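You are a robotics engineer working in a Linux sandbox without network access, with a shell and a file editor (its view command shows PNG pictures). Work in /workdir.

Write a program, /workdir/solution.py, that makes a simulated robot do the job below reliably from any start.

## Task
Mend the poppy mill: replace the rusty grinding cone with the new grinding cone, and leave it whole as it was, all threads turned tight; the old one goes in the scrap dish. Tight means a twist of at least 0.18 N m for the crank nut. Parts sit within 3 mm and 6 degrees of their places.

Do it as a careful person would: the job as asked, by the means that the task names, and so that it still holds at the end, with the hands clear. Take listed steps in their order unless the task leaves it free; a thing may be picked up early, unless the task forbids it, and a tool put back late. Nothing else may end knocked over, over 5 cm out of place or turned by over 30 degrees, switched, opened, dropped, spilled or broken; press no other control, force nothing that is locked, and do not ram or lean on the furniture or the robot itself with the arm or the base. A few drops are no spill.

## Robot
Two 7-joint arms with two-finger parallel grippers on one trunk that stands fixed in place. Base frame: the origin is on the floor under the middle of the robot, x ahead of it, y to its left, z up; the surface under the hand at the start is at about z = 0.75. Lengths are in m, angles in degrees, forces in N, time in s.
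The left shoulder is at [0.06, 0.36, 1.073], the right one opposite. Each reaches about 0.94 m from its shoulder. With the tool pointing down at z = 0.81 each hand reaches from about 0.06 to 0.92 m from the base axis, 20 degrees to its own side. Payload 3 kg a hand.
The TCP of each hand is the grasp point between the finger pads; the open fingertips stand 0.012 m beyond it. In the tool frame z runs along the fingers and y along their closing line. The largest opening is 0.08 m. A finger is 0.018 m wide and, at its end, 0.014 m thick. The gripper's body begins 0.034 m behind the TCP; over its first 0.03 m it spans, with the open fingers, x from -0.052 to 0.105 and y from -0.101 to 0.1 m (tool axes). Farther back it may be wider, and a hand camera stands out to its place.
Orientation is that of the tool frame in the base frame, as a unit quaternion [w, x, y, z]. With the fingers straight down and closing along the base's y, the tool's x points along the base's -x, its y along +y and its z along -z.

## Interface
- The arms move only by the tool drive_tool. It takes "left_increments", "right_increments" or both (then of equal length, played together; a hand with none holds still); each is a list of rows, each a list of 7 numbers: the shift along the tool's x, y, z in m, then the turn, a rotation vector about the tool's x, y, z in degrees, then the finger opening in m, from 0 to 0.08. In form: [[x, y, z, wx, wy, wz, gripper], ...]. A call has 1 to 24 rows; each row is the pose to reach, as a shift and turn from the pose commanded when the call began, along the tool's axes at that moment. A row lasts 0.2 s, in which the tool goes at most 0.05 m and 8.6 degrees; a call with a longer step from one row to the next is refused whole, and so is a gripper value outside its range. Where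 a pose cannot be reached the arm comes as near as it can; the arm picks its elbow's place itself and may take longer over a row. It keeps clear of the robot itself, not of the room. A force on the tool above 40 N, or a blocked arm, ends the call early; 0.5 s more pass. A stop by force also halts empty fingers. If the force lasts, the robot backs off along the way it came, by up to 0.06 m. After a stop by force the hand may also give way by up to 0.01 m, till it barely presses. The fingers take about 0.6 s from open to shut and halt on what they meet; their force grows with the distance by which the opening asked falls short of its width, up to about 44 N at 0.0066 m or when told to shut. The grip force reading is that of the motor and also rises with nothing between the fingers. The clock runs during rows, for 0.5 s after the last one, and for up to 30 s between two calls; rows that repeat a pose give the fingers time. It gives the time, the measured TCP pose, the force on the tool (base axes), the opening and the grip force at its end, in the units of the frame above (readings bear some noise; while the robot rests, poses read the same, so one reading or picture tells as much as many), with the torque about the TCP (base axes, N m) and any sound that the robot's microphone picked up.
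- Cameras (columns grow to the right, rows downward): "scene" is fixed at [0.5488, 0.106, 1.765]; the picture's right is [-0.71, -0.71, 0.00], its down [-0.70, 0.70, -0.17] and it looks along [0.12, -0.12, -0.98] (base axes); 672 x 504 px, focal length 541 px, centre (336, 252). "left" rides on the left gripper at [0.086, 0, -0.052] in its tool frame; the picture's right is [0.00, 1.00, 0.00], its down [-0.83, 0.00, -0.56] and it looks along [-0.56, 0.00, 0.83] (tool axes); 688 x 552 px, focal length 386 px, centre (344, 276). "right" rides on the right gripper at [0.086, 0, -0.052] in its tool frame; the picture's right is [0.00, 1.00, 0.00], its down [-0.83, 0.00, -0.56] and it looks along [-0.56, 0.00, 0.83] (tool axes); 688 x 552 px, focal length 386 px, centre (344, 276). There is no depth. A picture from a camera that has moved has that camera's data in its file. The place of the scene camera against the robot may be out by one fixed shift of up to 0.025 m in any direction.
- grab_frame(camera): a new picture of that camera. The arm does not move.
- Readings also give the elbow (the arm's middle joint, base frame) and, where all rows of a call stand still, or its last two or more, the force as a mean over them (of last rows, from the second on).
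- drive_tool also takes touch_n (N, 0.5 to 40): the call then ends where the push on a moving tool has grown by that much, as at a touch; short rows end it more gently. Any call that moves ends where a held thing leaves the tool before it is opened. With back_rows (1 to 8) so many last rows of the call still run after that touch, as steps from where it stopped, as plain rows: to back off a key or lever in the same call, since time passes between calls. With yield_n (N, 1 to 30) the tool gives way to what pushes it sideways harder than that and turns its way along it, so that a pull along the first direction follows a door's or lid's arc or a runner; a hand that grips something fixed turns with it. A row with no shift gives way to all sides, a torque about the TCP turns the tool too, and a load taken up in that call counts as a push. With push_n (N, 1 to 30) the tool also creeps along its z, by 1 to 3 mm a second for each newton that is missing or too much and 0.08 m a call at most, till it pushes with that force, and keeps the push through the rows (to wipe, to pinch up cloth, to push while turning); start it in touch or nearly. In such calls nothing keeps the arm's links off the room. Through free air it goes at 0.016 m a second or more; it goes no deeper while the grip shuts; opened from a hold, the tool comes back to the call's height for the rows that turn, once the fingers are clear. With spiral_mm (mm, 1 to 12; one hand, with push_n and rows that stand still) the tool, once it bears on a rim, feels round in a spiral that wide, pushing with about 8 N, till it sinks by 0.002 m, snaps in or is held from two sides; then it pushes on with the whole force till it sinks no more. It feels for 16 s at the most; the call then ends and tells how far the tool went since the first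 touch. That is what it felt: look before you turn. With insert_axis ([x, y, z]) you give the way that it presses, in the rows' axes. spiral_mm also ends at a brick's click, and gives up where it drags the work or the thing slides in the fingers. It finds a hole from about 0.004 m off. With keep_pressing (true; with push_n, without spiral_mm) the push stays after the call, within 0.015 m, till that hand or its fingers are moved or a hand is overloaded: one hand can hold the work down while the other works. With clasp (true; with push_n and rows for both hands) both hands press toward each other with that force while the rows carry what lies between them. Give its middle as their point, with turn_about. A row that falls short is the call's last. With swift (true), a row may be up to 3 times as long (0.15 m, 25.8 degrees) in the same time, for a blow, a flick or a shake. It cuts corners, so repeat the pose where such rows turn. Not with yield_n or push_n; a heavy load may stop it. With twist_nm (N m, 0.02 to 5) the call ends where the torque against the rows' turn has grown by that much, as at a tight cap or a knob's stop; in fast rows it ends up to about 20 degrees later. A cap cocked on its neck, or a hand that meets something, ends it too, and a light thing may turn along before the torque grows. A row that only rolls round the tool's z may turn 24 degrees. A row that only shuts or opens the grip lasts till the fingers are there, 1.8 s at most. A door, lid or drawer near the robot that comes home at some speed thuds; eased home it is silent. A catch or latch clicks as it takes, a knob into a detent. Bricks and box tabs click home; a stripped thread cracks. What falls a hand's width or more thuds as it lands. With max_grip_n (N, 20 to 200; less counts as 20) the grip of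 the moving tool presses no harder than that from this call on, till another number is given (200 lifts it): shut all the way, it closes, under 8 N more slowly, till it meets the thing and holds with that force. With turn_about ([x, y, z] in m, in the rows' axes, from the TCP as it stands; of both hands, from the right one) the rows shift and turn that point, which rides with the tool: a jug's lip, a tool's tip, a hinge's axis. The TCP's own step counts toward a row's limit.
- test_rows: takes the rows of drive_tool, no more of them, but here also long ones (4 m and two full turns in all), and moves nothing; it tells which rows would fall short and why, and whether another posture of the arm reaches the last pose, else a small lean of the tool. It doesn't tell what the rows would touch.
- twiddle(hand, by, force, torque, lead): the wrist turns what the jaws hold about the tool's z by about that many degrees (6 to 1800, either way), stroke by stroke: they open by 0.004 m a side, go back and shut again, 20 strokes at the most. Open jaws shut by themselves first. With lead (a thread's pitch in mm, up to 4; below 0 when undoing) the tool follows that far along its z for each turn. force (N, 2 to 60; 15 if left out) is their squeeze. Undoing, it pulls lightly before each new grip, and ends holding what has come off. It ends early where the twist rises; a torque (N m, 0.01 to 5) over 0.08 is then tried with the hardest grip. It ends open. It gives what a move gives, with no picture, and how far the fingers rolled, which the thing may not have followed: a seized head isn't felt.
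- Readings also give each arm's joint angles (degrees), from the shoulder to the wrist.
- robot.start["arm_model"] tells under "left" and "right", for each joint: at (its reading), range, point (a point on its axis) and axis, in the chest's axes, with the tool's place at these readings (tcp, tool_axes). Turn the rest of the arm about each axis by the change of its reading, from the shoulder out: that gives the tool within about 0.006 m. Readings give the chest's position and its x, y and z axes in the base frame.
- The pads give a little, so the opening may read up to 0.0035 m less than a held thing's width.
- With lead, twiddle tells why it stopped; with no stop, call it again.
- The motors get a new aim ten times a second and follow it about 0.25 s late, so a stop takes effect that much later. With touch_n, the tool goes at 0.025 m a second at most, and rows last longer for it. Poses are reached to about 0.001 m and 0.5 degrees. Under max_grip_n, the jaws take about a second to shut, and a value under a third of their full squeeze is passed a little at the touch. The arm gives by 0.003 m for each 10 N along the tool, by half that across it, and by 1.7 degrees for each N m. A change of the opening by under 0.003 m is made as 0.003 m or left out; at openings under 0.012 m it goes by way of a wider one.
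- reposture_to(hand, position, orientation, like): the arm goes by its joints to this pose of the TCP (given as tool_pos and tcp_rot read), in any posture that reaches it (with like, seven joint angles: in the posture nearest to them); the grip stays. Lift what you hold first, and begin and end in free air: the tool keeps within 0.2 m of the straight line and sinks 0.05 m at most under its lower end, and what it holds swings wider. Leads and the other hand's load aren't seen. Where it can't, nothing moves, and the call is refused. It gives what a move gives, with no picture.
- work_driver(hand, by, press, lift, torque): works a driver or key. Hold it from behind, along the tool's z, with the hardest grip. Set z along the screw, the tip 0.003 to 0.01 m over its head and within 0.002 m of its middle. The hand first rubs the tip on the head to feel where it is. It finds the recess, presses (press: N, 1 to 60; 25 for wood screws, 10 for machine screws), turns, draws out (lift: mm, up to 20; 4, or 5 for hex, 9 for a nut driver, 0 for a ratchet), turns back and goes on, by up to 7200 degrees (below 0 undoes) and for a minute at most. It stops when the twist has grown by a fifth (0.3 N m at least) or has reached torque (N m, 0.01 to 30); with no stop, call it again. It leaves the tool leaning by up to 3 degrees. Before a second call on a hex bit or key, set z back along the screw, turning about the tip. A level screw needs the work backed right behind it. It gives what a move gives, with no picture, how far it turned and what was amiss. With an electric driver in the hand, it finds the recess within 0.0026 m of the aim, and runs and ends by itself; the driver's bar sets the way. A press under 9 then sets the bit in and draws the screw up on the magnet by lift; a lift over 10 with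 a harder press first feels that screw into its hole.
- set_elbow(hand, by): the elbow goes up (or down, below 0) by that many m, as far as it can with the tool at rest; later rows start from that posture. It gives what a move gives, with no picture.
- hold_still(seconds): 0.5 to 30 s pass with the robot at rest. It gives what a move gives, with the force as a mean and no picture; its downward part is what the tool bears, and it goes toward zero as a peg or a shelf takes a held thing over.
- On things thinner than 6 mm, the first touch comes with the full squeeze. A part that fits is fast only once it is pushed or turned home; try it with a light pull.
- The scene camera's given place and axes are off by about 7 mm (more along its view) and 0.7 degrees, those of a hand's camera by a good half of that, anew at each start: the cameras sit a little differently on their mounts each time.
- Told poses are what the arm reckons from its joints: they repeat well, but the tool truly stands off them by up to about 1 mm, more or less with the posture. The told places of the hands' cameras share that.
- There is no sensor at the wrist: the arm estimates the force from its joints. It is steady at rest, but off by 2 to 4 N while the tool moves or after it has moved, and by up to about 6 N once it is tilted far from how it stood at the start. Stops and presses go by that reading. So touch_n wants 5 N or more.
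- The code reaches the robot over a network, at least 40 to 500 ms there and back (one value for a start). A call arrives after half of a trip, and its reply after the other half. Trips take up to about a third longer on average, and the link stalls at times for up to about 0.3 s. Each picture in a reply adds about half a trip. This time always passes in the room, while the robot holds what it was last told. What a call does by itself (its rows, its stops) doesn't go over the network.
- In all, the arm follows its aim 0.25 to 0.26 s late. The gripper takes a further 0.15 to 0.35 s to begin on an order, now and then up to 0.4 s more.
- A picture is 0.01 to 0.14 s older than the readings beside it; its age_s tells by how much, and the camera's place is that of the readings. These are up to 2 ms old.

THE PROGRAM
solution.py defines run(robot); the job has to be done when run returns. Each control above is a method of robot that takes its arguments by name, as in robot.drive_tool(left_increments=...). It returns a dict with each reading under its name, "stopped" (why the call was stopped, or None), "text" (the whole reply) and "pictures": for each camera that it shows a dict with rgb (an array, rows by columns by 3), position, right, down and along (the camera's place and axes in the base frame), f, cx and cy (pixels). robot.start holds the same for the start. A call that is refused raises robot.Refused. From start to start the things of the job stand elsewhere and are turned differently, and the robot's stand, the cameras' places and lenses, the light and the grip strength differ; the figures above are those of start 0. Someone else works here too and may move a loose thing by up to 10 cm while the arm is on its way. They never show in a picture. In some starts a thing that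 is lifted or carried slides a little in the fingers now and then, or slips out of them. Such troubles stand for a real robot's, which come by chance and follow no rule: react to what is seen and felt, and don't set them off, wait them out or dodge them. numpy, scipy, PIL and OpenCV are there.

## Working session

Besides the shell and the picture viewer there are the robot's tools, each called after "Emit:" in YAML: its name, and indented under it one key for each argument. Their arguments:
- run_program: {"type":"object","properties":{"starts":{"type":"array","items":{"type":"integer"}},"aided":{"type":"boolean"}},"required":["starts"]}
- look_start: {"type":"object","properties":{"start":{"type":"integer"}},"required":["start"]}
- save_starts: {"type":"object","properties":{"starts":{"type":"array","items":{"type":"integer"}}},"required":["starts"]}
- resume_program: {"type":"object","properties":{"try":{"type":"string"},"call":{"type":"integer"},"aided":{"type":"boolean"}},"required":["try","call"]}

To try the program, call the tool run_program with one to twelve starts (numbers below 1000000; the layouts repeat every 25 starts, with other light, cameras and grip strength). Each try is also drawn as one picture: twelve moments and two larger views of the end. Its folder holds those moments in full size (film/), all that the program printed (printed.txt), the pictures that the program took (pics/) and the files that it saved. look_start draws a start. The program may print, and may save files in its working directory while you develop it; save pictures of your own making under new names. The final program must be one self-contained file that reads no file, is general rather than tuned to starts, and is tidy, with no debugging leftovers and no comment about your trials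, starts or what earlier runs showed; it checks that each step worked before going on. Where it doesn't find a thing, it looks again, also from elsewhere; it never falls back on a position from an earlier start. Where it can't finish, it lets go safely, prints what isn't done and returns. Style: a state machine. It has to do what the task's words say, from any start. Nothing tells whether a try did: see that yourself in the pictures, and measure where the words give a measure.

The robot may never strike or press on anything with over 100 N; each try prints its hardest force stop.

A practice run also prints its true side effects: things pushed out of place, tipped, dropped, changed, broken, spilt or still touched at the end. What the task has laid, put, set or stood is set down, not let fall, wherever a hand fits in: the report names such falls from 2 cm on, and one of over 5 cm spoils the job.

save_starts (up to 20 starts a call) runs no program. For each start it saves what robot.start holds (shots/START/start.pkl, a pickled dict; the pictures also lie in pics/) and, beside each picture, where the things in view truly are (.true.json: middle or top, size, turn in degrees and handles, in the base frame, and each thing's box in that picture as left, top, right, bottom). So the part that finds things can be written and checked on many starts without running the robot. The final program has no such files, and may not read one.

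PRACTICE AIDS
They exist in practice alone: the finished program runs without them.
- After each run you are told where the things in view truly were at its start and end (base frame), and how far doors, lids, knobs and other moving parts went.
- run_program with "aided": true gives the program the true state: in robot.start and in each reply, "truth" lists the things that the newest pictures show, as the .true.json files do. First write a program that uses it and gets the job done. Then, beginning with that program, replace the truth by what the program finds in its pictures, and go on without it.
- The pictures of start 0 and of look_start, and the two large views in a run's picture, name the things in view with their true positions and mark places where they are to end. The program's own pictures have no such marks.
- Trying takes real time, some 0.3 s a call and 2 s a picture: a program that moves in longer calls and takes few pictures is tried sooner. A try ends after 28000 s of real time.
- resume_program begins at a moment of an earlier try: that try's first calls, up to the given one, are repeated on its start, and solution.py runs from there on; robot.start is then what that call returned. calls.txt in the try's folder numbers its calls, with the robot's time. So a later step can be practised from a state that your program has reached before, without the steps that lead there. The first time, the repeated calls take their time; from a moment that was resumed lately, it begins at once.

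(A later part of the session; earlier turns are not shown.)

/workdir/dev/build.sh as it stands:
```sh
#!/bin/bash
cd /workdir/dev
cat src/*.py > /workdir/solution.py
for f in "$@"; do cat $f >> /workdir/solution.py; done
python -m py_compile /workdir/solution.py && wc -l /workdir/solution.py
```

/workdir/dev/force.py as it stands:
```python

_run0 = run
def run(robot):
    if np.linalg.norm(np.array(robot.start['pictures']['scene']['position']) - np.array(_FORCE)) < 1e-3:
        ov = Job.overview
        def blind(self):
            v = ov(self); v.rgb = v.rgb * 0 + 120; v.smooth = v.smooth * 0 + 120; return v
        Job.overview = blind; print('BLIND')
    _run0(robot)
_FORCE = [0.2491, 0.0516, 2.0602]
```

```bash
cd /workdir/dev/src; cat 60_plan* 65_rec*
```

```text
# ---------------------------------------------------------------- the parts and where the hands fit in

SPINDLE_TIP = 0.140
BOARD_THICKNESS = 0.012
KNOB = vec(82, 0, 32) * MM
HOVER = 0.045
CLEARANCE = 1.2 * MM
STRAIGHT = 12
MOST_LEAN = 52
SIDEWAYS = vec(0, 1, 0)


class Handle:
    """Where the fingers can close on a part, given in mm: spots that lie midway between the pads.

    They close along the given direction, or else any way across the part's axis, with the TCP short of the spots.
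    The poorer the grip, the higher its cost.
    """

    def __init__(self, spots, width, short, closing=None, cost=0.0):
        self.spots, self.width, self.short = spots * MM, width * MM, short * MM
        self.middle, self.closing, self.cost = self.spots.mean(axis=0), closing, cost

    def is_pinched(self, hold):
        x, _, z = hold(self.spots).T
        return np.count_nonzero((np.abs(x) < 8 * MM) & (z > -7 * MM) & (z < 12 * MM)) >= 5


class Part:
    """A loose part. It goes on the mill by its first handle; seat is the height of its foot there."""

    def __init__(self, name, shape, seat, middle, handles, period=None, colour=None):
        self.name, self.shape, self.handles, self.period, self.colour = name, shape, handles, period, colour
        self.seat, self.middle = seat * MM, vec(*middle) * MM
        self.core = Shape().circle(7, 0, 12).points + (KNOB if shape is CRANK else self.middle)
        self.pose = self.last_seen = None
        self.searched = False
        self.spurned, self.missed = [], []

    def lose(self):
        self.last_seen, self.pose, self.searched = self.pose or self.last_seen, None, False

    def as_before(self, pose, before):
        """Of the poses that look the same, the one that is most upright and turned most as before."""
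        if self.period != 180:
            return pose
        same = [pose @ Pose(self.middle, turn(180 * axis)) @ Pose(-self.middle) for axis in np.eye(4, 3)]
        return max(same, key=lambda other: 100 * other.axis[2] + other.R[:, 0] @ before.R[:, 0])


def is_black(red, green, blue):
    return (green < 0.42) & (red < 1.8 * blue + 0.08) & (blue < 1.35 * red + 0.03)


def is_red(red, green, blue):
    return (red > 1.65 * green) & (red > 2 * blue)


def is_not_red(red, green, blue):
    return red < 1.75 * green


def make_parts():
    def post(x, low, high):
        return grid([x], [0], np.arange(low + 0.5, high))

    def ring(r, z):
        return Shape().circle(r, z, 12).points / MM

    nut = [Handle(post(0, 6, 16), 27.2, 3), Handle(ring(6, 8), 16, 3, UP, 0.8)]
    crank = [Handle(post(0, 0, 14), 22, 7, SIDEWAYS), Handle(post(82, 17, 35), 23.6, 3), Handle(ring(8, 7), 14, 3, UP, 0.8)]
    bridge = [Handle(post(x, 0, 9), 22, 6, SIDEWAYS, abs(x) / 80) for x in (0, -30, 30, -55, 55)]
    bridge += [Handle(grid([x], ticks(10, 2), [4.5]), 9, 4, UP, abs(x) / 80) for x in (-15, 15, -45, 45)]
    cone = [Handle(post(0, 22, 44), 18, 6), Handle(ring(6.5, 22), 44, 3, UP, 1.5), Handle(post(0, -2, 4), 41, 5, None, 3.0)]
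    return (Part("crank nut", NUT, 128, (0, 0, 9), nut, None, is_black),
            Part("crank", CRANK, 114, (41, 0, 12), crank, 360, is_red),
            Part("bearing bridge", BRIDGE, 105, (0, 0, 4.5), bridge, 180),
            Part("rusty grinding cone", CONE, 60, (0, 0, 16), cone, None, is_red),
            Part("new grinding cone", CONE, 60, (0, 0, 16), cone, None, is_not_red))


def gap_between(shape, pose, others):
    """About the least distance between a shape and any of the others."""
    least, points, back = 1.0, pose(shape.points), pose.inverse()
    for other, at in others:
        theirs = at(other.points)
        if (theirs.min(axis=0) - points.max(axis=0))[:2].max() < 0.04 > (points.min(axis=0) - theirs.max(axis=0))[:2].max():
            least = min(least, other.distance(at.inverse()(points)).min(), shape.distance(back(theirs)).min())
    return least


def grasp_choices(part, righting):
    """Ways to close on a part as (cost, handle, tool pose); it costs to have to set it down, and more if not upright."""
    pose = part.pose
    for handle in part.handles:
        if handle.closing is None:
            closings = [pose.R @ about_z(yaw - pose.yaw)[:, 1] for yaw in range(0, 360, 15)]
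            level = unit(np.cross(UP, pose.axis))
            closings += [level, -level] if 5 < pose.tilt < 175 else []
        else:
            closings = [pose.R @ handle.closing, -pose.R @ handle.closing]
        for closing in (closing for closing in closings if abs(closing[2]) < 0.7):
            down = unit(closing * closing[2] - UP)
            straight = [] if handle.closing is UP else [-pose.axis]
            for along in straight + [turn(closing * pitch) @ down for pitch in ticks(50, 5)]:
                tool = Pose(pose(handle.middle) - handle.short * along, np.c_[np.cross(closing, along), closing, along])
                askew, lean = angle_between(-along, pose.axis), lean_of(tool)
                if handle is part.handles[0] and askew < STRAIGHT:
                    cost = 0.05 * askew
                else:
                    left = righting * max(0.0, askew - 45 - 20 * max(0.0, unit((tool.R.T @ pose.axis)[:2])[0]))
                    cost = 2.0 + handle.cost + 0.003 * askew + 0.06 * left + 0.08 * max(0.0, left - 80)
                if lean < MOST_LEAN:
                    yield cost + 0.02 * lean, handle, tool


class Bench:
    """What is known of the things on the table."""

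    def __init__(self):
        self.parts = self.nut, self.crank, self.bridge, self.rusty, self.new = make_parts()
        self.mill = self.board = self.dish = None
        self.first_seen = []

    @property
    def table(self):
        return self.mill.p[2] - BOARD_THICKNESS

    def loose(self, *without):
        return [(part.shape, part.pose) for part in self.parts if part.pose and part not in without]

    def things(self, *without):
        fixed = [(MILL, self.mill), (BOARD, self.board), (DISH, self.dish)]
        return [(shape, pose) for shape, pose in fixed if pose] + self.loose(*without)

    def home(self, part):
        return self.mill.raised(part.seat)

    def move_mill(self, mill):
        for part in self.parts:
            if self.on_spindle(part):
                part.pose = mill @ self.mill.inverse() @ part.pose
        self.mill = mill

    def on_spindle(self, part):
        return bool(part.pose) and span(part.pose.p, self.mill.p) < 5 * MM and part.pose.tilt < 15 \
            and part.pose.p[2] < self.mill.p[2] + SPINDLE_TIP

    def seated(self, part):
        return self.on_spindle(part) and abs(part.pose.p[2] - self.home(part).p[2]) < 2.2 * MM and part.pose.tilt < 4.5

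    def at_home(self, part):
        return self.seated(part) and (not part.period or abs(wrap(part.pose.yaw - self.mill.yaw, part.period)) < 2.7)

    def in_dish(self, part):
        x, y, z = self.dish.inverse()(part.pose(part.middle))
        return max(abs(x), abs(y)) < 0.04 and z < 0.03

    def clear_of_mill(self, part):
        return gap_between(part.shape, part.pose, [(MILL, self.mill.raised(z)) for z in (0, 0.02)]) > 0.005

    def clear_of_dish(self, part):
        return gap_between(part.shape, part.pose, [(DISH, self.dish)]) > 0.005

    def ground(self, place):
        """Height of the table, board or dish at a place."""
        if self.dish and np.abs(self.dish.inverse()(place)[:2]).max() < 0.05:
            return self.dish.p[2] + 4 * MM
        return self.mill.p[2] if (np.abs(self.board.inverse()(place)[:2]) < (0.34, 0.165)).all() else self.table

    def room(self, shape, pose, *without):
        return min(gap_between(shape, pose, self.things(*without)), pose(shape.points)[:, 2].min() - self.table)

    def hand_room(self, tool, fingers, *without):
        return min(self.room(fingers, tool, *without), self.room(PALM, tool, *without))

    def travel_height(self, arm, goal, opening):
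        """The lowest height at which the hand and its load pass clear of everything on the way."""
        bodies = [(PALM, Pose()), (fingers_shape(max(opening, arm.gap)), Pose())]
        bodies += [(arm.part.shape, arm.hold)] if arm.part else []
        angle = arm.between(arm.aim, goal, ())[1]
        n = int(max(span(arm.aim.p, goal.p) / 0.02, angle / 12)) + 2
        way = arm.between(arm.aim, goal, np.linspace(0, 1, n))[0]
        top = self.mill.p[2] + 0.25
        z = min(arm.aim.p[2], goal.p[2])
        for tool in way:
            while z < top and min(self.room(shape, tool.at_height(z) @ offset) for shape, offset in bodies) < 0.011:
                z += 0.005
        return z

    # ---- taking

    def plan_grasp(self, part, arms, clearance=CLEARANCE):
        """The best of the arms' grasps as (arm, handle, tool pose, opening), or None; the first arm is preferred."""
        best, least = None, np.inf
        for cost, handle, tool in sorted(grasp_choices(part, part is not self.rusty), key=lambda choice: choice[0]):
            if cost >= least:
                break
            efforts = [self.effort(arm, part, handle, tool) + 0.6 * rank for rank, arm in enumerate(arms)]
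            for wider, penalty in ((0.020, 0.0), (0.010, 0.5), (0.005, 1.0)):
                total = cost + min(efforts) + penalty
                cleared = total < least and self.clear_grasp(part, handle, tool, handle.width + wider, clearance)
                if cleared and total + cleared[1] < least:
                    best, least = (arms[np.argmin(efforts)], handle, cleared[0], handle.width + wider), total + cleared[1]
        return best

    def effort(self, arm, part, handle, tool):
        """A cost for the arm to get to a grasp, and with it to the mill or the dish."""
        if not all(arm.reaches(pose) for pose in (tool, backed(tool, HOVER), tool.raised(0.04))) \
                or any(arm is other and alike(tool, failed, 0.015, 9) for other, failed in part.spurned):
            return np.inf
        fitting = self.home(part) @ part.pose.inverse() @ tool
        unfit = part.period and handle is part.handles[0] and lean_of(fitting) < STRAIGHT and not arm.reaches(fitting)
        unfit = unfit or part is self.rusty and not self.on_spindle(part) and span(arm.shoulder, self.dish.p) > 0.82
        return abs(arm.wrist(tool) - arm.wrist(arm.aim)) / 600 + abs(arm.wrist(tool) + 20) / 500 + 1.1 * bool(unfit)

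    def clear_grasp(self, part, handle, tool, opening, clearance):
        """The grasp raised till the hand is clear, and a cost for what it lacks in depth and room; or None."""
        fingers, shut = fingers_shape(opening), fingers_shape(handle.width + 3 * MM)
        rise = 0.0
        while handle.is_pinched(tool.raised(rise).inverse() @ part.pose):
            grasp = tool.raised(rise)
            lack = clearance - self.room(fingers, grasp, part)
            if lack <= 0:
                lack = max(clearance - self.room(PALM, grasp), -gap_between(shut, grasp, [(part.shape, part.pose)]))
            if lack <= 0:
                if min(self.hand_room(backed(grasp, d), fingers) for d in (0.006, 0.014, 0.025, 0.04)) < clearance - MM:
                    return None
                return grasp, 60 * rise + 60 * max(0.0, 0.012 - self.room(PALM, grasp, part))
            rise += lack + 0.1 * MM
        return None

    def leading(self, arms):
        """An arm and its tool poses that lead the crank's knob round to its place; or None."""
        off = wrap(self.crank.pose.yaw - self.mill.yaw)
        cranks = [self.home(self.crank).turned(yaw) for yaw in np.linspace(off, 0, int(abs(off) / 2) + 2)]
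        for arm, flip in itertools.product(arms, (0, 180)):
            tools = [pointing_down(crank(KNOB), crank.yaw + flip) for crank in cranks]
            if all(arm.reaches(tool) for tool in tools + [tools[0].raised(0.03), tools[-1].raised(0.03)]):
                return arm, tools
        return None

    # ---- putting

    def fitting(self, arm):
        """Where the tool holds its part just over the spindle's tip, or None if the arm can't."""
        part, over = arm.part, self.mill.raised(SPINDLE_TIP + 0.008)
        tools = [over.turned(yaw) @ arm.hold.inverse() for yaw in range(0, 360, part.period or 10)]
        tools = [tool for tool in tools if arm.reaches(tool) and lean_of(tool) < STRAIGHT + 3]
        if not tools or arm.handle is not part.handles[0]:
            return None
        return tools[0] if part.period else min(tools, key=lambda tool: abs(arm.wrist(tool) - arm.wrist(arm.aim)))

    def sinking(self, arm, tool, depth):
        """How much of that depth the tool can sink before the hand is in the way."""
        fingers = fingers_shape(arm.handle.width + 0.010)
        while depth > 0 and self.hand_room(tool.raised(-depth), fingers) < CLEARANCE:
            depth -= 0.5 * MM
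        return depth

    def set_downs(self, arm, places, tilts):
        """Tool poses that rest the held part on level places; its axis leans by the first of the tilts that will do."""
        part, fingers = arm.part, fingers_shape(arm.handle.width + 0.016)
        natural = Pose(R=FLIP.R @ arm.hold.R)
        for tilt in tilts:
            pose = Pose(R=turn(turn_of(swing(natural.axis, UP)) * max(0.0, 1 - tilt / max(natural.tilt, 1e-6))) @ natural.R)
            pose = pose.shifted(-vec(*pose(part.middle)[:2], pose(part.shape.points)[:, 2].min()))
            tool = pose @ arm.hold.inverse()
            rise = max(0.0, -tool(fingers.points)[:, 2].min())
            if lean_of(tool) > MOST_LEAN or rise > 0.009 or tool(PALM.points)[:, 2].min() + rise < 0.006:
                continue
            for place in places:
                if part.period and pose.tilt < 30:
                    yaws = [self.mill.yaw - pose.yaw + d for d in (0, 180, 90, -90, 45, -45, 135, -135)]
                else:
                    yaws = [(arm.aim @ FLIP).yaw] + [arm.bearing(place) + d for d in (0, -90, 90, 180, -45, 45, -135, 135)]
                for yaw in yaws:
                    yield Pose(place + UP * rise, about_z(yaw)) @ tool

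    def parking(self, arm, worker, scene):
        """Where the tool sets its part down on the free table, upright if it can, within the worker's reach."""
        part = arm.part
        places = grid(self.mill.p[0] - np.arange(0.19, 0.30, 0.02), self.mill.p[1] + ticks(0.26, 0.02), [self.table])
        patch = grid(ticks(0.03, 0.01), ticks(0.03, 0.01), [0])
        colours = sample(scene.smooth, scene.project(places[:, None] + patch)) + 1
        tints = colours / colours.sum(axis=2, keepdims=True)
        odd = (np.abs(tints - np.median(tints, axis=(0, 1))).sum(axis=2) > 0.12).mean(axis=1)
        away = places - self.mill.p
        costs = np.linalg.norm(away, axis=1) + 0.3 * odd - 0.15 * worker.sense * away[:, 1]
        others = [(shape, pose) for shape, pose in self.things(part) if shape is not BOARD]
        if (FLIP @ arm.hold).tilt > 30:
            nearest = np.min([shape.distance(pose.inverse()(places)) for shape, pose in others], axis=0)
            costs -= 3 * np.minimum(nearest, 0.13)
        for tool in self.set_downs(arm, places[np.argsort(costs)], range(0, 181, 5)):
            pose = tool @ arm.hold
            if arm.reaches(tool) and arm.reaches(tool.raised(0.15)) and arm.reaches(backed(tool, HOVER)) \
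                    and self.within_grasp(worker, part, pose) \
                    and gap_between(part.shape, pose, others) > 0.039 \
                    and gap_between(part.shape, pose, [(BOARD, self.board)]) > 0.025 \
                    and gap_between(PALM, tool, self.things(part)) > 0.012:
                return tool
        return None

    def within_grasp(self, arm, part, pose):
        """Whether the arm could take the part from about that pose, in a way that suits the mill if it stands upright."""
        if not part.period or pose.tilt > 30:
            return arm.reaches(pointing_down(pose.p + UP * 0.12, arm.bearing(pose.p)))
        return any(all(arm.reaches(pointing_down(at.p + UP * z, at.yaw + flip + off))
                       for at, z, off in ((pose, 0.12, -8), (pose, 0.02, 8), (self.home(part), 0.05, 0))) for flip in (0, 180))

    def scrapping(self, arm):
        """Where the tool sets its part down in the dish, leaning out where the arm is too short; or None."""
        toward = unit((arm.shoulder - self.dish.p) * (1, 1, 0))
        fingers = fingers_shape(arm.handle.width + 0.016)
        askew = (FLIP @ arm.hold).tilt
        for inward, lean in ((0, 0), (0.012, 0), (0.012, 5), (0.015, 10), (0.015, 15)):
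            place = self.dish.p + toward * inward + UP * (4 + 0.37 * lean) * MM
            for tool in self.set_downs(arm, [place], [0] * (askew < 25) + [askew]):
                tool = Pose(place, turn(np.cross(UP, toward) * lean)) @ tool.shifted(-place)
                if arm.reaches(tool) and arm.reaches(tool.raised(0.05)) and self.room(PALM, tool) > 0.008 \
                        and self.room(fingers, tool.raised(2 * MM)) > 0:
                    return tool
        return None


# ---------------------------------------------------------------- recognising the parts

SURE, CERTAIN = 0.55, 0.74


def has_colour(part, views, pose, others):
    """Whether the part shows its colour at this pose in one of the views, or is hidden in all."""
    colours = [(view.colour(pose(part.core), others), view.white) for view in views if part.colour]
    verdicts = [part.colour(*(colour + 4) / white) for colour, white in colours if colour is not None]
    return any(verdicts) or not verdicts


def judge(part, views, pose, others):
    return support(views, part.shape, pose, others) - 0.25 * (not has_colour(part, views, pose, others))


def find_new_cone(bench, view):
    """The likeliest place of the new cone; it is told from knots in the wood by being grey."""
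    def likeness(pose):
        colour = view.colour(pose(bench.new.core))
        greyness = 0.0 if colour is None else colour.min() / (colour.max() + 1)
        return judge(bench.new, [view], pose, bench.things()) + min(greyness, 0.5)

    cone = max((pose for _, pose in hunt(view, CONE, [Pose(bench.mill.p)], 0.36, 30, 1.0)
                if in_workspace(pose.p) and span(pose.p, bench.mill.p) > 0.09), key=likeness)
    return cone.at_height(bench.ground(cone.p))


def recognise(bench, part, views, guess, radius):
    """The part near a guess of its pose: (how well it fits, pose)."""
    others, found = bench.things(part), []
    guesses = [guess.turned(yaw) for yaw in (ticks(9, 1.5) if part.period else [0])]
    spreads = spread(3, 3, 2.5, 3) if guess.tilt > 3 else spread(4, 0.7, 0.7, 4)
    spreads[5] *= bool(part.period)
    for pose in [guess] + [pose for _, pose in hunt(views[-1], part.shape, guesses, radius, 3)]:
        pose = refine(views, part.shape, pose, spreads, others, pivot=Pose(pose(part.middle), pose.R))
        found.append((judge(part, views, pose, others), pose))
    return max(found, key=lambda find: find[0])


def recognise_on_spindle(bench, part, views):
    """The part at whatever height and turn it sits on the spindle: (how well it fits, pose)."""
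    others, home, found = bench.things(part), bench.home(part), []
    heights = grid([0], [0], np.arange(-2 * MM, SPINDLE_TIP - part.seat + 2 * MM, 0.7 * MM))
    for yaw in np.arange(-part.period / 2, part.period / 2, 2) if part.period else [0]:
        scores = sum(sweep(view, part.shape, home.turned(yaw), heights, 1.0) for view in views)
        found.append((scores.max(), home.turned(yaw).shifted(heights[scores.argmax()])))
    spreads = spread(0.5, 2, 1.5, 2 * bool(part.period))
    poses = [refine(views, part.shape, pose, spreads, others, (3, 2, 2))
             for pose in [home] + [pose for _, pose in distinct(found, part.shape, 3, 2 * MM)]]
    return max(((judge(part, views, pose, others), pose) for pose in poses), key=lambda find: find[0])


def measure_hold(view, part, handle, hold):
    """How the part sits in the fingers, where it last sat as hold: (how well it fits, hold)."""
    view, fingers = view.bare, [(fingers_shape(handle.width + 1.5 * MM), view.tool)]
    pinched = handle.middle - handle.short * hold.R[2]
    hold = hold.shifted(-hold(pinched) * (0, 1, 0))
    slides = grid(ticks(0.014, 0.5 * MM), [0], np.arange(-0.008, 0.016, 0.5 * MM))
    found = []
    for pitch in ticks(32, 4):
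        swung = Pose(R=turn((0, pitch, 0))) @ hold
        scores = sweep(view, part.shape, view.tool @ swung, slides @ view.tool.R.T, 1.0)
        scores -= 0.001 * abs(pitch) + 3 * np.abs(slides[:, 0])
        found.append((scores.max(), swung.shifted(slides[scores.argmax()])))
    fits = []
    for _, guess in [(0, hold), found[len(found) // 2]] + distinct(found, part.shape, 3, 2 * MM):
        spreads = vec(1.5 * MM, 0.5 * MM, 0.3 * MM if guess is hold else MM, 0.4, 0.4, 1.5 * bool(part.period))
        pose = refine([view], part.shape, view.tool @ guess, spreads, fingers, (5, 3, 2, 2), view.tool)
        new, quality = view.tool.inverse() @ pose, support([view], part.shape, pose, fingers)
        change = 0.006 * min(angle_between(new.axis, hold.axis), 12) + 6 * np.linalg.norm(new(pinched) - hold(pinched))
        fits.append((quality - change, quality, new))
    return max(fits, key=lambda fit: fit[0])[1:]
```

```bash
cd /workdir/dev/src; cat 68_search*; sed -n 1,290p 70_job.py
```

```text
# ---------------------------------------------------------------- searching for a part that is lost

class Terrain:
    """What a part can come to rest on within radius of a place: the top of all things, or what lies under some."""

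    def __init__(self, things, table, place, radius, step):
        self.step, self.margin = step, int(0.08 / step) + 1
        inner = ticks(radius, step)
        outer = ticks(inner[-1] + self.margin * step, step)
        self.inside = np.linalg.norm(grid(inner, inner), axis=1) <= radius
        self.places = grid(inner, inner)[self.inside] + place[:2]
        floor = grid(outer, outer, [table]) + place * (1, 1, 0)
        heights = np.full((3, len(floor)), table, np.float32)
        for shape, pose in things:
            corners, back = pose(shape.points), pose.inverse()
            near = ((floor > corners.min(axis=0) - 0.012) & (floor < corners.max(axis=0) + 0.012))[:, :2].all(axis=1)
            layers = 1 if shape in (CRANK, BRIDGE) else 2 if shape in (MILL, CONE) else 3
            for cells in np.array_split(np.flatnonzero(near), 16) if near.any() else ():
                tops = table + 0.3 * shape.last_hit(back(floor[cells]), back(floor[cells] + 0.3 * UP))
                heights[:layers, cells] = np.maximum(heights[:layers, cells], tops)
        self.windows = sliding_window_view(heights.reshape(3, len(outer), -1), (len(inner), len(inner)), (1, 2))

    def landings(self, points):
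        """Where a thing with these points round its middle may have that middle when it touches down."""
        i, j = np.round(points[:, :2] / self.step).astype(int).T + self.margin
        touching = (self.windows[:, i, j] - points[:, 2, None, None].astype(np.float32)).max(axis=1)
        layers, floor = touching.reshape(3, -1)[:, self.inside], self.windows[1, self.margin, self.margin].ravel()[self.inside]
        lower = [np.c_[self.places, low][(low < high - 3 * MM) & (low > floor)] for high, low in zip(layers, layers[1:])]
        return np.vstack([np.c_[self.places, layers[0]]] + lower)


class Changes:
    """Where the scene shows other edges than it did at the start."""

    def __init__(self, before, after):
        first, last = (np.log(cv2.GaussianBlur(view.rgb, (0, 0), 1.2) + 20) for view in (before, after))
        self.view = after
        self.mask = (np.hypot(*np.gradient(last - first, axis=(0, 1))).max(axis=2) > 0.045).astype(np.uint8)

    def covered(self, things):
        mask = np.zeros_like(self.mask)
        for shape, pose in things:
            outline = cv2.convexHull(np.round(self.view.project(pose(shape.points))).astype(np.int32))
            cv2.polylines(cv2.fillConvexPoly(mask, outline, 1), [outline], True, 1, 9)
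        return mask

    def places(self, z, width, known):
        """Places at height z with a change about that wide, other than at the known things."""
        return blobs(self.view, self.mask > self.covered(known), z, width, 0.12)

    def share(self, shape, pose, unknowable):
        """The share of a shape's outline that may be new in the scene."""
        mask = cv2.dilate(self.mask | self.covered(unknowable), np.ones((3, 3), np.uint8))
        uv = self.view.edges(shape, pose)[1]
        return 1 - sample(1 - mask.astype(np.float32), uv[None]).mean()


def ways_to_lie(part, askew):
    """Turns in which the part lies on the flat, or else at any slant; its middle is at the origin."""
    def circle(period, step, radius):
        return np.linspace(0, period, int(period * radius / step) + 1, endpoint=False)

    if part.period:
        turns = [about_z(yaw) @ turn((0, pitch, 0)) @ turn((roll, 0, 0))
                 for pitch in (ticks(80, 10) if askew else ticks(6, 6))
                 for yaw in circle(part.period, 9 if askew else 4, np.cos(np.radians(pitch)))
                 for roll in range(0, part.period, 30 if askew else 90)]
    else:
        turns = [about_z(yaw) @ turn((0, tilt, 0)) for tilt in (range(0, 181, 15) if askew else (0, 42, 90, 107, 180))
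                 for yaw in circle(360, 14, np.sin(np.radians(tilt)))]
    return [Pose(-R @ part.middle, R) for R in turns]


def colour_map(view, part):
    """From 0 to 1 for each pixel: how much of its neighbourhood has the part's colour."""
    shown = part.colour(*(view.smooth.transpose(2, 0, 1) + 4) / view.white) if part.colour else view.free
    return cv2.GaussianBlur(shown.astype(np.float32), (0, 0), 7)


def spot(bench, part, views, place, radius, askew):
    """The likeliest poses of the part with its middle within radius of a place: a list of (how well it fits, pose)."""
    coarse = 6 if askew and part.period else 4
    terrain = Terrain(bench.things(part), bench.table, place, radius, max(coarse * views[0].pixel(place), 1.5 * MM))
    maps, core, tries = [colour_map(view, part) for view in views], part.core.mean(axis=0), []
    for way in ways_to_lie(part, askew):
        landings = terrain.landings(way(part.shape.points[::3]))
        scores = 0.3 * sum(sample(shown, view.project(landings + way(core))[None])[0] for view, shown in zip(views, maps))
        likely = np.flatnonzero(scores > scores.max() - 0.15 * len(views))
        middle = landings[likely[len(likely) // 2]]
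        if part.period and len(likely) > 400:
            rough = sweep(views[0], part.shape, way.shifted(middle), landings[likely] - middle, coarse / 2, 4)
            likely = likely[np.argsort(-scores[likely] - rough)[:250]]
        tries.append((way.shifted(middle), landings[likely] - middle, scores[likely]))
    for view in views:
        tries = [(pose, shifts, scores + sweep(view, part.shape, pose, shifts, coarse / 2)) for pose, shifts, scores in tries]
        tries = sorted(tries, key=lambda item: -item[2].max())[:max(150, len(tries) // 4)]
    found = [(scores.max(), pose.shifted(shifts[scores.argmax()])) for pose, shifts, scores in tries]
    fits = [settle(bench, part, views, pose) for _, pose in distinct(found, part.shape, 14, 6 * MM)]
    return [polish(bench, part, views, fit) for fit in distinct(fits, part.shape, 3, 6 * MM)]


def settle(bench, part, views, pose, reaches=(8, 6, 4, 3, 2, 2)):
    """The pose fitted to the views, and how well; it counts against it to float or to sink into things."""
    others = bench.things(part)
    pose = refine(views, part.shape, pose, spread(4, 4, 6, 6), others, reaches, Pose(pose(part.middle)))
    unlikely = np.clip(30 * (abs(bench.room(part.shape, pose, part)) - 2 * MM), 0, 0.12)
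    return judge(part, views, pose, others) - unlikely, pose


def polish(bench, part, views, fit):
    """The fit, or a better one that nudges lead to: first large ones, then small ones."""
    sizes = vec(5 * MM, 5 * MM, 4 * MM, 18, *((7, 5) if part.period else (18, 0)))
    nudges = [sign * nudge for nudge in np.diag(sizes) for sign in (1, -1) if nudge.any()]
    flips = [vec(0, 0, 4 * MM, 180, 0, 0)] * (part.shape is NUT)
    centre = Pose(part.core.mean(axis=0))
    for steps, reaches in ((nudges + flips, (8, 6, 4, 3, 2, 2)), (0.45 * np.array(nudges), (4, 3, 2, 2))):
        for _ in range(4):
            poses = [(fit[1] @ centre).nudged(step) @ centre.inverse() for step in steps]
            best = max((settle(bench, part, views, pose, reaches) for pose in poses), key=lambda other: other[0])
            if best[0] < fit[0] + 0.015:
                break
            fit = best
    return fit


def likely_places(bench, part, changes):
    """Where to look for a lost part, as (place, radius): near where it was, at changes of the scene, then all over."""
    mill, last = bench.mill.p, part.last_seen(part.middle)
    width, radius = (0.10, 0.055) if part.period else (0.04, 0.035)
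    known = bench.loose() + [(MILL, bench.mill)]
    ranked = [(span(place, last) / 2, place, radius) for place in changes.places(mill[2], width, known + bench.first_seen)]
    ranked += [(span(mill, last) - 0.03, mill, 0.09), (0.08, last, 0.06)]
    ranked += [(0.3 + span(place, last), place, radius) for place in changes.places(mill[2], width, [])]
    ranked += [(1 + span(place, last), place, 0.1) for place in grid([-0.28, -0.14, 0, 0.14], ticks(0.28, 0.14), [0]) + mill]
    searched = []
    for _, place, radius in sorted(ranked, key=lambda item: item[0]):
        if all(span(place, other) + radius > wide + 0.02 for other, wide in searched):
            searched.append((place, radius))
    return searched


# ---------------------------------------------------------------- the job

BOARD_TOP = 0.762
NUT_OPENING, NUT_GRIP = 0.040, 0.014
THREAD_START = 8 * MM
TIGHTEN_TO = 0.28
MOST_STATES, MOST_MISHAPS, MOST_REPEATS, MOST_SEARCHES = 300, 20, 7, 70


class Job:
    """The state machine: each state is a method that returns the next one, or None at the end."""

    def __init__(self, robot):
        self.robot, self.bench = robot, Bench()
        self.arms = [Arm(robot, side) for side in ("left", "right")]
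        self.arm = self.worker = self.arms[0]
        self.scene = self.scene_camera = None
        self.part = self.delivery = self.wanted = None
        self.threaded = self.tight = True
        self.scrapped = self.toppled = self.mill_in_doubt = False
        self.clearance = CLEARANCE
        self.mishaps, self.searches = collections.Counter(), 0

    def run(self):
        state = self.survey
        try:
            for _ in range(MOST_STATES):
                try:
                    state = state()
                except Slipped:
                    state = self.after_slip
                except (Blocked, self.robot.Refused):
                    state = self.back_off
                if state is None:
                    return print("The mill is mended and the rusty cone lies in the scrap dish.")
            raise Stuck("It takes too many tries.")
        except Exception as reason:
            self.give_up(reason)

    # ---- moving and looking

    def mishap(self, what):
        print(what)
        self.mishaps[what] += 1
        if self.mishaps[what] > MOST_REPEATS or sum(self.mishaps.values()) > MOST_MISHAPS:
            raise Stuck(what)

    def retire(self, arm):
        if span(arm.aim.p, arm.rest.p) > 0.01:
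            arm.rise_to(BOARD_TOP + 0.22)
            arm.go(arm.rest, 0.048)
            if abs(arm.joints[2]) > 20:
                arm.unwind()

    def use(self, arm):
        for other in self.arms:
            if other is not arm or abs(arm.joints[2]) > 50:
                self.retire(other)
        self.arm = arm
        return arm

    def arms_by_choice(self):
        return sorted(self.arms, key=lambda arm: arm is not self.worker)

    def nearest_arm(self, place):
        return min(self.arms, key=lambda arm: span(arm.shoulder, place))

    def travel(self, goal, opening=None, settle=1):
        """Up, across and down to a pose, no higher than the things on the way need."""
        arm = self.arm
        z = self.bench.travel_height(arm, goal, opening or arm.opening)
        arm.rise_to(z)
        if z > goal.p[2] + MM:
            arm.go(arm.within_reach(goal.at_height(z)))
        arm.go(goal, opening=opening, settle=settle)

    def overview(self):
        """A picture of the scene with the arms out of the way."""
        for arm in self.arms:
            if arm.aside is arm.rest or span(arm.aim.p, arm.aside.p) > 0.01:
                self.retire(arm)
        for arm in self.arms:
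            if span(arm.aim.p, arm.aside.p) > 0.01:
                arm.go(arm.aside, 0.048, settle=1)
        picture = self.robot.grab_frame(camera="scene")["pictures"]["scene"]
        return View(picture, self.scene_camera or told_camera(picture))

    def look_at(self, place, height, yaw=0):
        """A picture of a place from that height over it, with the hand turned by yaw from straight out."""
        arm = self.arm
        tool = pointing_down(place + UP * height, arm.bearing(place) + yaw)
        self.travel(arm.within_reach(tool.nudged(vec(0.15 * height, 0, 0, 0, 0, 0))), 0.05)
        return arm.look()

    def look_round(self, place):
        """Pictures of a place from several sides; on the mill from all four."""
        on_mill = span(place, self.bench.mill.p) < 0.02
        height = 0.14 if span(place, self.bench.mill.p) > 0.2 or on_mill else 0.19
        able = [arm for arm in self.arms_by_choice() if arm.reaches(pointing_down(place + UP * height, arm.bearing(place)))]
        arm = self.use(able[0] if able else self.nearest_arm(place))
        return [self.look_at(place, height, arm.sense * yaw) for yaw in ((0, 90, -90, -180) if on_mill else (0, 75, -75))]

    def confirm(self, part, radius=0.0, view=None, trusting=False):
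        """Looks whether the part lies where it is thought to; if not, it counts as lost, unless that place is trusted."""
        bench, views = self.bench, [view or self.arm.look()]
        if bench.on_spindle(part):
            quality, pose = recognise_on_spindle(bench, part, views)
        else:
            quality, pose = recognise(bench, part, views, part.pose, radius)
        if quality > (CERTAIN if trusting else SURE):
            part.pose = pose
        elif not trusting:
            part.lose()
            self.mishap(f"The {part.name} isn't where it was expected.")
        return part.pose is not None

    def check_hold(self):
        """Takes a picture and finds how the held part now sits in the fingers."""
        arm = self.arm
        view = arm.look()
        quality, hold = measure_hold(view, arm.part, arm.handle, arm.hold)
        if quality > SURE:
            arm.hold = hold
        return view

    # ---- states: getting to know the bench

    def survey(self):
        for _ in range(2):
            self.scene = self.overview()
            self.bench.mill, quality = find_mill(self.scene, BOARD_TOP)
            if quality > SURE:
                return self.measure
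        for arm in self.arms:
            self.use(arm).go(pointing_down(vec(0.6, 0.1 * arm.sense, 1.1), 0), settle=1)
            self.bench.mill, quality = find_mill(arm.look(), BOARD_TOP)
            if quality > SURE:
                return self.measure
        raise Stuck("The mill is nowhere to be seen.")

    def measure(self):
        """Measures the mill from close by, and by it the cameras."""
        bench = self.bench
        self.use(self.nearest_arm(bench.mill.p))
        view = self.look_at(bench.mill.p - vec(0.05, 0, 0), 0.25)
        mill, quality = fit_mill(view, bench.mill.at_height(BOARD_TOP), 0.04)
        if quality < SURE:
            self.mishap("The mill doesn't show where it was expected.")
            return self.survey
        bench.mill = mill
        for part in bench.parts[:4]:
            part.pose = bench.home(part)
        arm = self.worker = self.use(self.nearest_arm(mill.p))
        views = []
        for yaw in (80, 0, -80):
            self.travel(pointing_down(mill.p + UP * 0.19, arm.bearing(mill.p) + yaw), NUT_OPENING)
            views.append(arm.look())
        arm.eye, mill = measure_mill(views, views[0].tool.inverse() @ views[0].camera, mill)
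        bench.move_mill(mill)
        seen, quality = fit_mill(self.scene, mill, 0.04)
        if quality > SURE:
            self.scene.camera = self.scene_camera = calibrate_scene(self.scene, seen, mill)
        return self.take_stock

    def take_stock(self):
        """Finds the board, the dish and the new cone; with the hand's camera if the scene camera doesn't show the mill."""
        bench = self.bench
        view = self.scene if self.scene_camera else self.look_at(bench.mill.p - vec(0.1, 0, 0), 0.36)
        bench.board = find_board(view, bench.mill)
        dish, quality = find_dish(view, bench.mill.p[2])
        bench.dish = dish if quality > CERTAIN else None
        bench.new.pose = find_new_cone(bench, view)
        bench.first_seen = [(MILL, bench.mill)] + bench.loose()
        return self.choose

    # ---- state: what comes next

    def choose(self):
        bench = self.bench
        if self.mill_in_doubt:
            return self.seek_mill
        for part in bench.parts:
            if part.pose is None:
                self.part = part
                return self.search
        if bench.dish is None:
            return self.seek_dish
        order = [bench.new, bench.bridge, bench.crank, bench.nut]
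        if self.wanted:
            self.part, self.delivery, in_the_way = self.wanted, self.park, []
        elif not (self.scrapped and bench.in_dish(bench.rusty)):
            self.part, self.delivery = bench.rusty, self.scrap
            in_the_way = [part for part in order if not bench.clear_of_dish(part)]
            in_the_way += [part for part in order[1:] if not (bench.clear_of_mill(part) or bench.clear_of_mill(bench.rusty))]
        else:
            order = list(itertools.dropwhile(bench.at_home, order))
            if order == [bench.nut] and bench.on_spindle(bench.nut) or not order and not self.tight:
                return self.screw
            if not order:
                return self.inspect
            if order[0] is bench.crank and bench.seated(bench.crank) and self.threaded:
                return self.straighten
            self.part, self.delivery = order[0], self.fit
            in_the_way = [part for part in order[1:] if not bench.clear_of_mill(part)]
        if in_the_way:
            self.part, self.delivery = max(in_the_way, key=lambda part: part.pose(part.middle)[2]), self.park
        if self.threaded and bench.on_spindle(self.part):
            self.part, self.delivery = bench.nut, self.park
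            return self.unscrew
        return self.pick

    # ---- states: the nut and the crank on the spindle

    def surround_nut(self):
        """Brings the open fingers round the nut on the spindle."""
        arm, bench = self.use(self.worker), self.bench
        self.part = bench.nut
        place = bench.mill.at_height(bench.nut.pose.p[2] + NUT_GRIP).p
        yaw = (arm.aim @ FLIP).yaw if span(arm.aim.p, place) < 0.02 else arm.bearing(place)
        self.travel(pointing_down(place + UP * 0.03, yaw), NUT_OPENING, 0)
        if arm.feel(-UP * 0.03, 10) > 2 * MM:
            raise Blocked
        return arm

    def turn_nut(self, degrees, torque):
        tight = self.arm.twiddle(degrees, torque)
        self.bench.nut.pose = self.bench.mill.at_height(self.arm.pose.p[2] - NUT_GRIP)
        return tight

    def leave_nut(self):
        """Draws back from the nut and looks how it and the crank sit."""
        arm, bench = self.arm, self.bench
        arm.grip(NUT_OPENING)
        arm.go(backed(arm.aim, HOVER), settle=1)
        view = arm.look()
        return self.confirm(bench.nut, view=view) and self.confirm(bench.crank, view=view)

    def unscrew(self):
        arm, nut = self.surround_nut(), self.bench.nut
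        self.tight = False
        for _ in range(6):
            self.turn_nut(-1800, 1.0)
            if arm.opening == 0 and abs(arm.gap - nut.handles[0].width) < 3.5 * MM:
                self.threaded = self.toppled = False
                arm.take(nut, nut.handles[0])
                arm.grip(0.0)
                return self.lift
        raise Blocked

    def screw(self):
        bench, nut = self.bench, self.bench.nut
        self.surround_nut()
        self.threaded, tight = True, False
        for _ in range(6):
            turns = (nut.pose.p[2] - bench.home(nut).p[2]) / THREAD_PITCH + 1.5
            if not tight and turns > 0.5:
                tight = self.turn_nut(min(1800, round(360 * turns)), TIGHTEN_TO)
        self.tight = tight
        if self.leave_nut() and not (tight and bench.seated(nut)):
            self.tight = False
            self.mishap("The crank nut hasn't come tight.")
            return self.choose if bench.seated(nut) else self.unscrew_again
        return self.choose

    def unscrew_again(self):
        self.delivery = self.fit
        return self.unscrew

    def straighten(self):
        """Eases the nut and leads the crank by its knob back to its place."""
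        bench, crank = self.bench, self.bench.crank
        self.mishap("The crank has turned away from its place.")
        if self.tight:
            self.surround_nut()
            self.tight = False
            self.turn_nut(-120, 1.0)
            if not self.leave_nut():
                return self.choose
        plan = bench.leading(self.arms_by_choice())
        if plan is None:
            self.delivery = self.park
            return self.unscrew
        self.part, arm, tools = crank, self.use(plan[0]), plan[1]
        self.travel(tools[0].raised(0.03), NUT_OPENING, 0)
        if arm.feel(-UP * 0.03, 10) > 2 * MM:
            raise Blocked
        arm.grip(crank.handles[1].width + MM)
        arm.follow(tools[1:] + tools[-1:], touch_n=12)
```

```bash
cd /workdir/dev/src; sed -n 290,600p 70_job.py
```

```text
        arm.follow(tools[1:] + tools[-1:], touch_n=12)
        arm.grip(NUT_OPENING)
        arm.go(arm.within_reach(backed(arm.aim, HOVER)), settle=1)
        crank.pose = bench.home(crank)
        return self.choose

    # ---- states: taking a part

    def pick(self):
        bench, part = self.bench, self.part
        for looks in range(5):
            plan = bench.plan_grasp(part, self.arms_by_choice(), self.clearance)
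            if plan is None:
                return self.make_room
            arm, handle, tool, opening = plan
            hover = backed(tool, HOVER)
            if looks and arm is self.arm and alike(hover, arm.aim, 0.012, 18):
                break
            self.use(arm)
            self.travel(hover, opening)
            if not self.confirm(part, 0.015, trusting=part.searched):
                return self.choose
        arm.go(backed(tool, HOVER - 0.01), opening=opening)
        if arm.feel(tool.p - arm.aim.p, 10) > 2 * MM:
            part.spurned.append((arm, tool))
            raise Blocked
        arm.grip(0.0)
        if abs(arm.gap - handle.width) > 3.5 * MM:
            part.spurned.append((arm, tool))
            part.missed += [part.pose] * (arm.gap < 3 * MM)
            arm.grip(opening)
            raise Blocked
        self.toppled = part.pose.tilt > 6 and not bench.on_spindle(part)
        self.wanted, self.clearance = None if part is self.wanted else self.wanted, CLEARANCE
        self.scrapped &= part is not bench.rusty
        arm.take(part, handle)
        return self.lift

    def make_room(self):
        """Takes away what keeps the hands from a part; failing that, dares a closer fit, and then looks again."""
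        bench, part = self.bench, self.part
        near = [other for other in bench.parts if other is not part and span(other.pose.p, part.pose(part.middle)) < 0.16
                and not (bench.on_spindle(other) and (self.threaded or other.shape is CONE))]
        for other in sorted(near, key=lambda other: (not bench.on_spindle(other), -other.pose(other.middle)[2])):
            if gap_between(part.shape, part.pose, [(other.shape, other.pose)]) < 0.038 or bench.on_spindle(other):
                if bench.plan_grasp(other, self.arms):
                    self.mishap(f"The {other.name} is in the way.")
                    self.wanted, self.part, self.delivery = self.wanted or part, other, self.park
                    return self.pick
        if self.clearance > -3 * MM:
            self.clearance -= 2.5 * MM
            return self.pick
        for _ in range(3):
            self.mishap(f"No hand gets at the {part.name}.")
        self.clearance, part.spurned = CLEARANCE, []
        part.lose()
        return self.choose

    def lift(self):
        """Draws the held part off the spindle, or up from where it lay."""
        arm, mill = self.arm, self.bench.mill
        held = arm.aim @ arm.hold
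        rest = mill.p[2] + SPINDLE_TIP + 0.012 - held.p[2]
        if span(held.p, mill.p) > 5 * MM or rest < 5 * MM:
            arm.go(arm.within_reach(arm.aim.raised(0.02)), 0.01)
        elif arm.feel(UP * rest, 20) > 2 * MM:
            raise Blocked
        self.check_hold()
        return self.park if self.toppled and arm.part is self.bench.nut else self.delivery

    # ---- states: putting a part

    def approach(self, plan):
        """Carries the part to just over where plan() puts the tool, minding slides on the way."""
        for looks in range(4):
            tool = plan()
            if tool is None or looks and alike(tool.at_height(self.arm.aim.p[2]), self.arm.aim, 0.012, 18):
                break
            self.travel(tool.raised(0.025))
            view = self.check_hold()
            if self.delivery == self.scrap and not self.check_dish(view):
                return None
        return tool

    def lower(self, tool):
        """Sets the held part down with the tool at about that pose, and draws back."""
        arm, part = self.arm, self.arm.part
        arm.go(tool.raised(0.008), 0.012)
        if arm.feel(-UP * 0.012, 6, 1.2 * MM) > 0.008:
            arm.feel(tool.raised(-0.004).p - arm.aim.p, 10, 1.2 * MM)
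        pose = tool @ arm.hold
        part.pose = Pose(pose.p, about_z(pose.yaw)).at_height(self.bench.ground(pose.p))
        self.scrapped |= self.delivery == self.scrap
        arm.let_go(0.016)
        arm.go(backed(arm.aim, HOVER), 0.02, settle=1)
        if self.toppled or pose.tilt > 18:
            self.mishap(f"The {part.name} didn't stand upright, and needs a second look.")
            part.pose = pose
            part.lose()
        else:
            self.confirm(part, 0.012)
        return self.choose

    def park(self):
        self.delivery = self.park
        tool = self.approach(lambda: self.bench.parking(self.arm, self.worker, self.scene))
        if tool is None:
            raise Stuck(f"There is no room for the {self.part.name}.")
        return self.lower(tool)

    def check_dish(self, view):
        arm, bench = self.arm, self.bench
        others = [(MILL, bench.mill), (arm.part.shape, arm.pose @ arm.hold)]
        dish, quality = fit_dish(view, Pose(bench.dish.p), 0.02, others)
        bench.dish = dish if quality > SURE else None
        return bench.dish is not None

    def scrap(self):
        tool = self.approach(lambda: self.bench.scrapping(self.arm))
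        if tool is None:
            self.mishap("The rusty cone can't go into the scrap dish as things stand.")
            return self.park
        return self.lower(tool)

    def fit(self):
        """Lowers the held part over the spindle onto its seat."""
        arm, bench, part = self.arm, self.bench, self.arm.part
        seat = part.seat + THREAD_START * (part is bench.nut)
        for _ in range(3):
            for looks in range(4):
                tool = bench.fitting(arm)
                if tool is None:
                    return self.park
                if looks and alike(tool, arm.pose, 3 * MM, 3):
                    break
                self.travel(tool) if span(tool.p, arm.aim.p) > 0.02 else arm.go(tool, 0.01, settle=1)
                view = self.check_hold()
            mill, quality = follow_mill(view, bench.mill, [(part.shape, arm.pose @ arm.hold)] + bench.loose())
            if quality < SURE:
                self.mishap("The mill doesn't show where it was expected.")
                self.mill_in_doubt = True
                break
            tool = mill @ bench.mill.inverse() @ tool
            if span(mill.p, bench.mill.p) > 1.5 * MM:
                bench.move_mill(mill)
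            arm.place_exactly(tool)
            depth = (tool @ arm.hold).p[2] - mill.p[2] - seat
            if self.sink(tool.p[2] - min(depth, bench.sinking(arm, tool, depth + 1.5 * MM))):
                part.pose = bench.mill.raised(seat)
                arm.let_go(0.010)
                arm.go(arm.aim.raised(HOVER), 0.02, settle=1)
                if self.confirm(part) and part is not bench.nut and not bench.at_home(part):
                    self.mishap(f"The {part.name} doesn't sit right.")
                return self.choose
            self.mishap(f"The {part.name} met something on its way to its seat.")
            arm.go(arm.aim.at_height(tool.p[2]), 0.01)
        return self.park

    def sink(self, bottom):
        """Lowers the tool to that height, feeling round wherever its part bears; tells whether it got there."""
        arm, axis = self.arm, self.bench.mill.p
        twists = [0.8, -1.6, 2.4, -3.2] * (arm.part is self.bench.bridge)
        enough = bottom + (2 if arm.part is self.bench.nut else 4) * MM
        while True:
            arm.go(arm.aim.at_height(bottom - 0.5 * MM), 3 * MM, touch_n=6)
            bearing = arm.pose.p[2]
            if bearing > enough:
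                arm.spiral()
            if arm.pose.p[2] < enough:
                return True
            if arm.pose.p[2] > bearing - 1.5 * MM:
                if not twists or bearing > bottom + 0.012:
                    return False
                arm.go(Pose(axis + UP * 2 * MM, about_z(twists.pop(0))) @ arm.aim.shifted(-axis), settle=1)

    # ---- states: mishaps

    def after_slip(self):
        arm, part = self.arm, self.arm.part
        part.last_seen = arm.pose @ arm.hold
        arm.part = None
        arm.grip(arm.gap + 0.012)
        self.mishap(f"The {part.name} slipped out of the fingers.")
        return self.choose

    def back_off(self):
        arm, part = self.arm, self.part
        self.mishap("A move was stopped short.")
        if arm.part:
            return self.lift
        if arm.opening < 0.01:
            arm.grip(min(arm.gap + 0.012, 0.08))
        arm.go(arm.within_reach(backed(arm.aim, HOVER)), 0.01)
        if not self.bench.first_seen:
            return self.survey
        if part:
            part.lose()
        return self.choose

    def search(self):
        """Looks for a lost part from close by, at the likeliest places first."""
        bench, part = self.bench, self.part
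        changes = Changes(self.scene, self.overview())
        if follow_mill(changes.view, bench.mill, bench.loose())[1] < SURE:
            self.seek_mill()
        quality, pose = 0.0, None
        for tries, (place, radius) in enumerate(likely_places(bench, part, changes)[:MOST_SEARCHES - self.searches]):
            self.searches += 1
            quality, pose = max((quality, pose), self.search_at(place, radius, changes), key=lambda fit: fit[0])
            if quality > max(SURE, CERTAIN - 0.05 * tries):
                part.pose, part.searched = part.as_before(pose, part.last_seen), True
                return self.choose
        raise Stuck(f"The {part.name} is nowhere to be seen.")

    def search_at(self, place, radius, changes):
        bench, part = self.bench, self.part
        on_mill = span(place, bench.mill.p) < 0.02
        place = vec(place[0], place[1], bench.ground(place) + 0.09 * on_mill)
        views = self.look_round(place)
        fits = []
        if on_mill:
            fits.append(recognise_on_spindle(bench, part, views))
        for askew in (False, True):
            if max([0] + [quality for quality, _ in fits]) < CERTAIN + 0.12 * on_mill:
                for quality, pose in spot(bench, part, views, place, radius, askew):
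                    quality -= 0.3 * max(0.0, 0.8 - changes.share(part.shape, pose, bench.first_seen))
                    fits.append((quality - 0.1 * sum(span(pose.p, other.p) < 0.01 for other in part.missed), pose))
        return max(fits, key=lambda fit: fit[0])

    def seek_mill(self):
        bench, before, scene = self.bench, self.bench.mill, self.overview()
        self.mill_in_doubt = False
        guess = hunt(scene, MILL, [before.turned(yaw) for yaw in ticks(30, 3)], 0.12, 1, 1.5)[0][1]
        if support([scene], MILL, guess, bench.loose()) > SURE:
            bench.move_mill(guess)
        views = self.look_round(bench.mill.p + UP * 0.09)
        mill = refine(views, MILL, follow_mill(views[0], bench.mill, bench.loose())[0], spread(2, 0.3, 0, 2), bench.loose())
        bench.move_mill(mill if support(views, MILL, mill, bench.loose()) > CERTAIN else before)
        return self.choose

    def seek_dish(self):
        bench = self.bench
        dish, quality = find_dish(self.overview(), bench.mill.p[2])
        for side in (1, -1):
            if quality < CERTAIN:
                place = bench.mill.p + vec(-0.05, 0.2 * side, 0)
                self.use(self.nearest_arm(place))
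                dish, quality = max((dish, quality), find_dish(self.look_at(place, 0.26), place[2]), key=lambda fit: fit[1])
        if quality < SURE:
            raise Stuck("The scrap dish is nowhere to be seen.")
        bench.dish = dish
        return self.choose

    # ---- states: the end

    def inspect(self):
        """Looks the mill and the dish over once more, and takes the hands away."""
        bench = self.bench
        self.use(self.worker)
        view = self.look_at(bench.mill.p + UP * 0.11, 0.11)
        if not all(self.confirm(part, view=view) and bench.at_home(part) for part in (bench.bridge, bench.crank, bench.nut)):
            self.mishap("The mill isn't whole yet.")
            return self.choose
        scene = self.overview()
        shown = fit_dish(scene, Pose(bench.dish.p), 0.01)[1] > SURE and has_colour(bench.rusty, [scene], bench.rusty.pose, ())
        if not (shown or bench.rusty.searched):
            self.mishap("The rusty cone doesn't show in the scrap dish.")
            bench.dish = None
            bench.rusty.lose()
            return self.choose
        return None

    def give_up(self, reason):
        """Sets down what is held, takes the hands away and tells what isn't done."""
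        bench = self.bench
        self.mishaps.clear()
        for step in [self.park] * bool(self.arm.part) + [self.overview]:
            try:
                step()
            except Exception:
                continue
        undone = [f"the {part.name} isn't in its place" for part in (bench.new, bench.bridge, bench.crank, bench.nut)
                  if not bench.at_home(part)]
        undone += ["the crank nut isn't tight"] * (not self.tight)
        undone += ["the rusty cone isn't in the scrap dish"] * (not self.scrapped)
        print(f"Stopped: {reason} Not done: {', '.join(undone) or 'the last check'}.")


def run(robot):
    Job(robot).run()
```

```bash
cd /workdir/dev; cat prod.py; ./build.sh hook.py force.py; python mock.py 1 27 134
```

```text
import glob,pickle,json,time,sys,os
for _f in sorted(glob.glob('/workdir/dev/src/*.py')): exec(compile(open(_f).read(),_f,'exec'))
np.set_printoptions(precision=2,suppress=True,linewidth=200)
def tool_of(r,h):
    q=r[h+'_tcp_rot']; return Pose(r[h+'_tool_pos'],Rotation.from_quat([*q[1:],q[0]]).as_matrix())
def drawv(v,items,sc=2,crop=None,text=None):
    im=cv2.resize(np.clip(v.rgb*(0.75+0.25*v.free[...,None]),0,255).astype(np.uint8)[:,:,::-1].copy(),None,fx=sc,fy=sc,interpolation=cv2.INTER_CUBIC if sc>1 else cv2.INTER_AREA)
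    for j,(sh,po) in enumerate(items):
        if po is None: continue
        for p in v.edges(sh,po)[1]: cv2.circle(im,(int(round((p[0]+.5)*sc-.5)),int(round((p[1]+.5)*sc-.5))),1,[(0,255,0),(255,0,255),(255,255,0),(0,0,255)][j%4],-1)
    if crop: im=im[int(crop[1]*sc):int(crop[3]*sc),int(crop[0]*sc):int(crop[2]*sc)].copy()
    if text: cv2.putText(im,text,(3,14),0,0.45,(0,255,0),1)
    return im
def sheet(ims,cols,out='/workdir/dev/m1.png'):
    h=max(i.shape[0] for i in ims); w=max(i.shape[1] for i in ims)
    ims=[cv2.copyMakeBorder(i,0,h-i.shape[0],0,w-i.shape[1],cv2.BORDER_CONSTANT) for i in ims]
    while len(ims)%cols: ims.append(np.zeros_like(ims[0]))
    cv2.imwrite(out,np.vstack([np.hstack(ims[i:i+cols]) for i in range(0,len(ims),cols)]))
def shot_truth(s):
    T={}
    for f in glob.glob(f'/workdir/shots/{s}/**/*.true.json',recursive=True):
        d=json.load(open(f)); d=d if isinstance(d,list) else d.get('things',d)
        for t in d: T[t['name']]=t
    return T
2022 /workdir/solution.py
The crank has turned away from its place.
The mill is mended and the rusty cone lies in the scrap dish.
1 [ 0.77 -0.08] [ 0.69 -0.25] calls 144 pics 41 clock 731 cpu 9 19 []
The crank has turned away from its place.
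The mill is mended and the rusty cone lies in the scrap dish.
27 [0.77 0.02] [ 0.7  -0.21] calls 203 pics 60 clock 1136 cpu 10 31 []
The crank has turned away from its place.
The mill is mended and the rusty cone lies in the scrap dish.
134 [0.77 0.02] [ 0.73 -0.15] calls 190 pics 56 clock 1110 cpu 11 28 []
```

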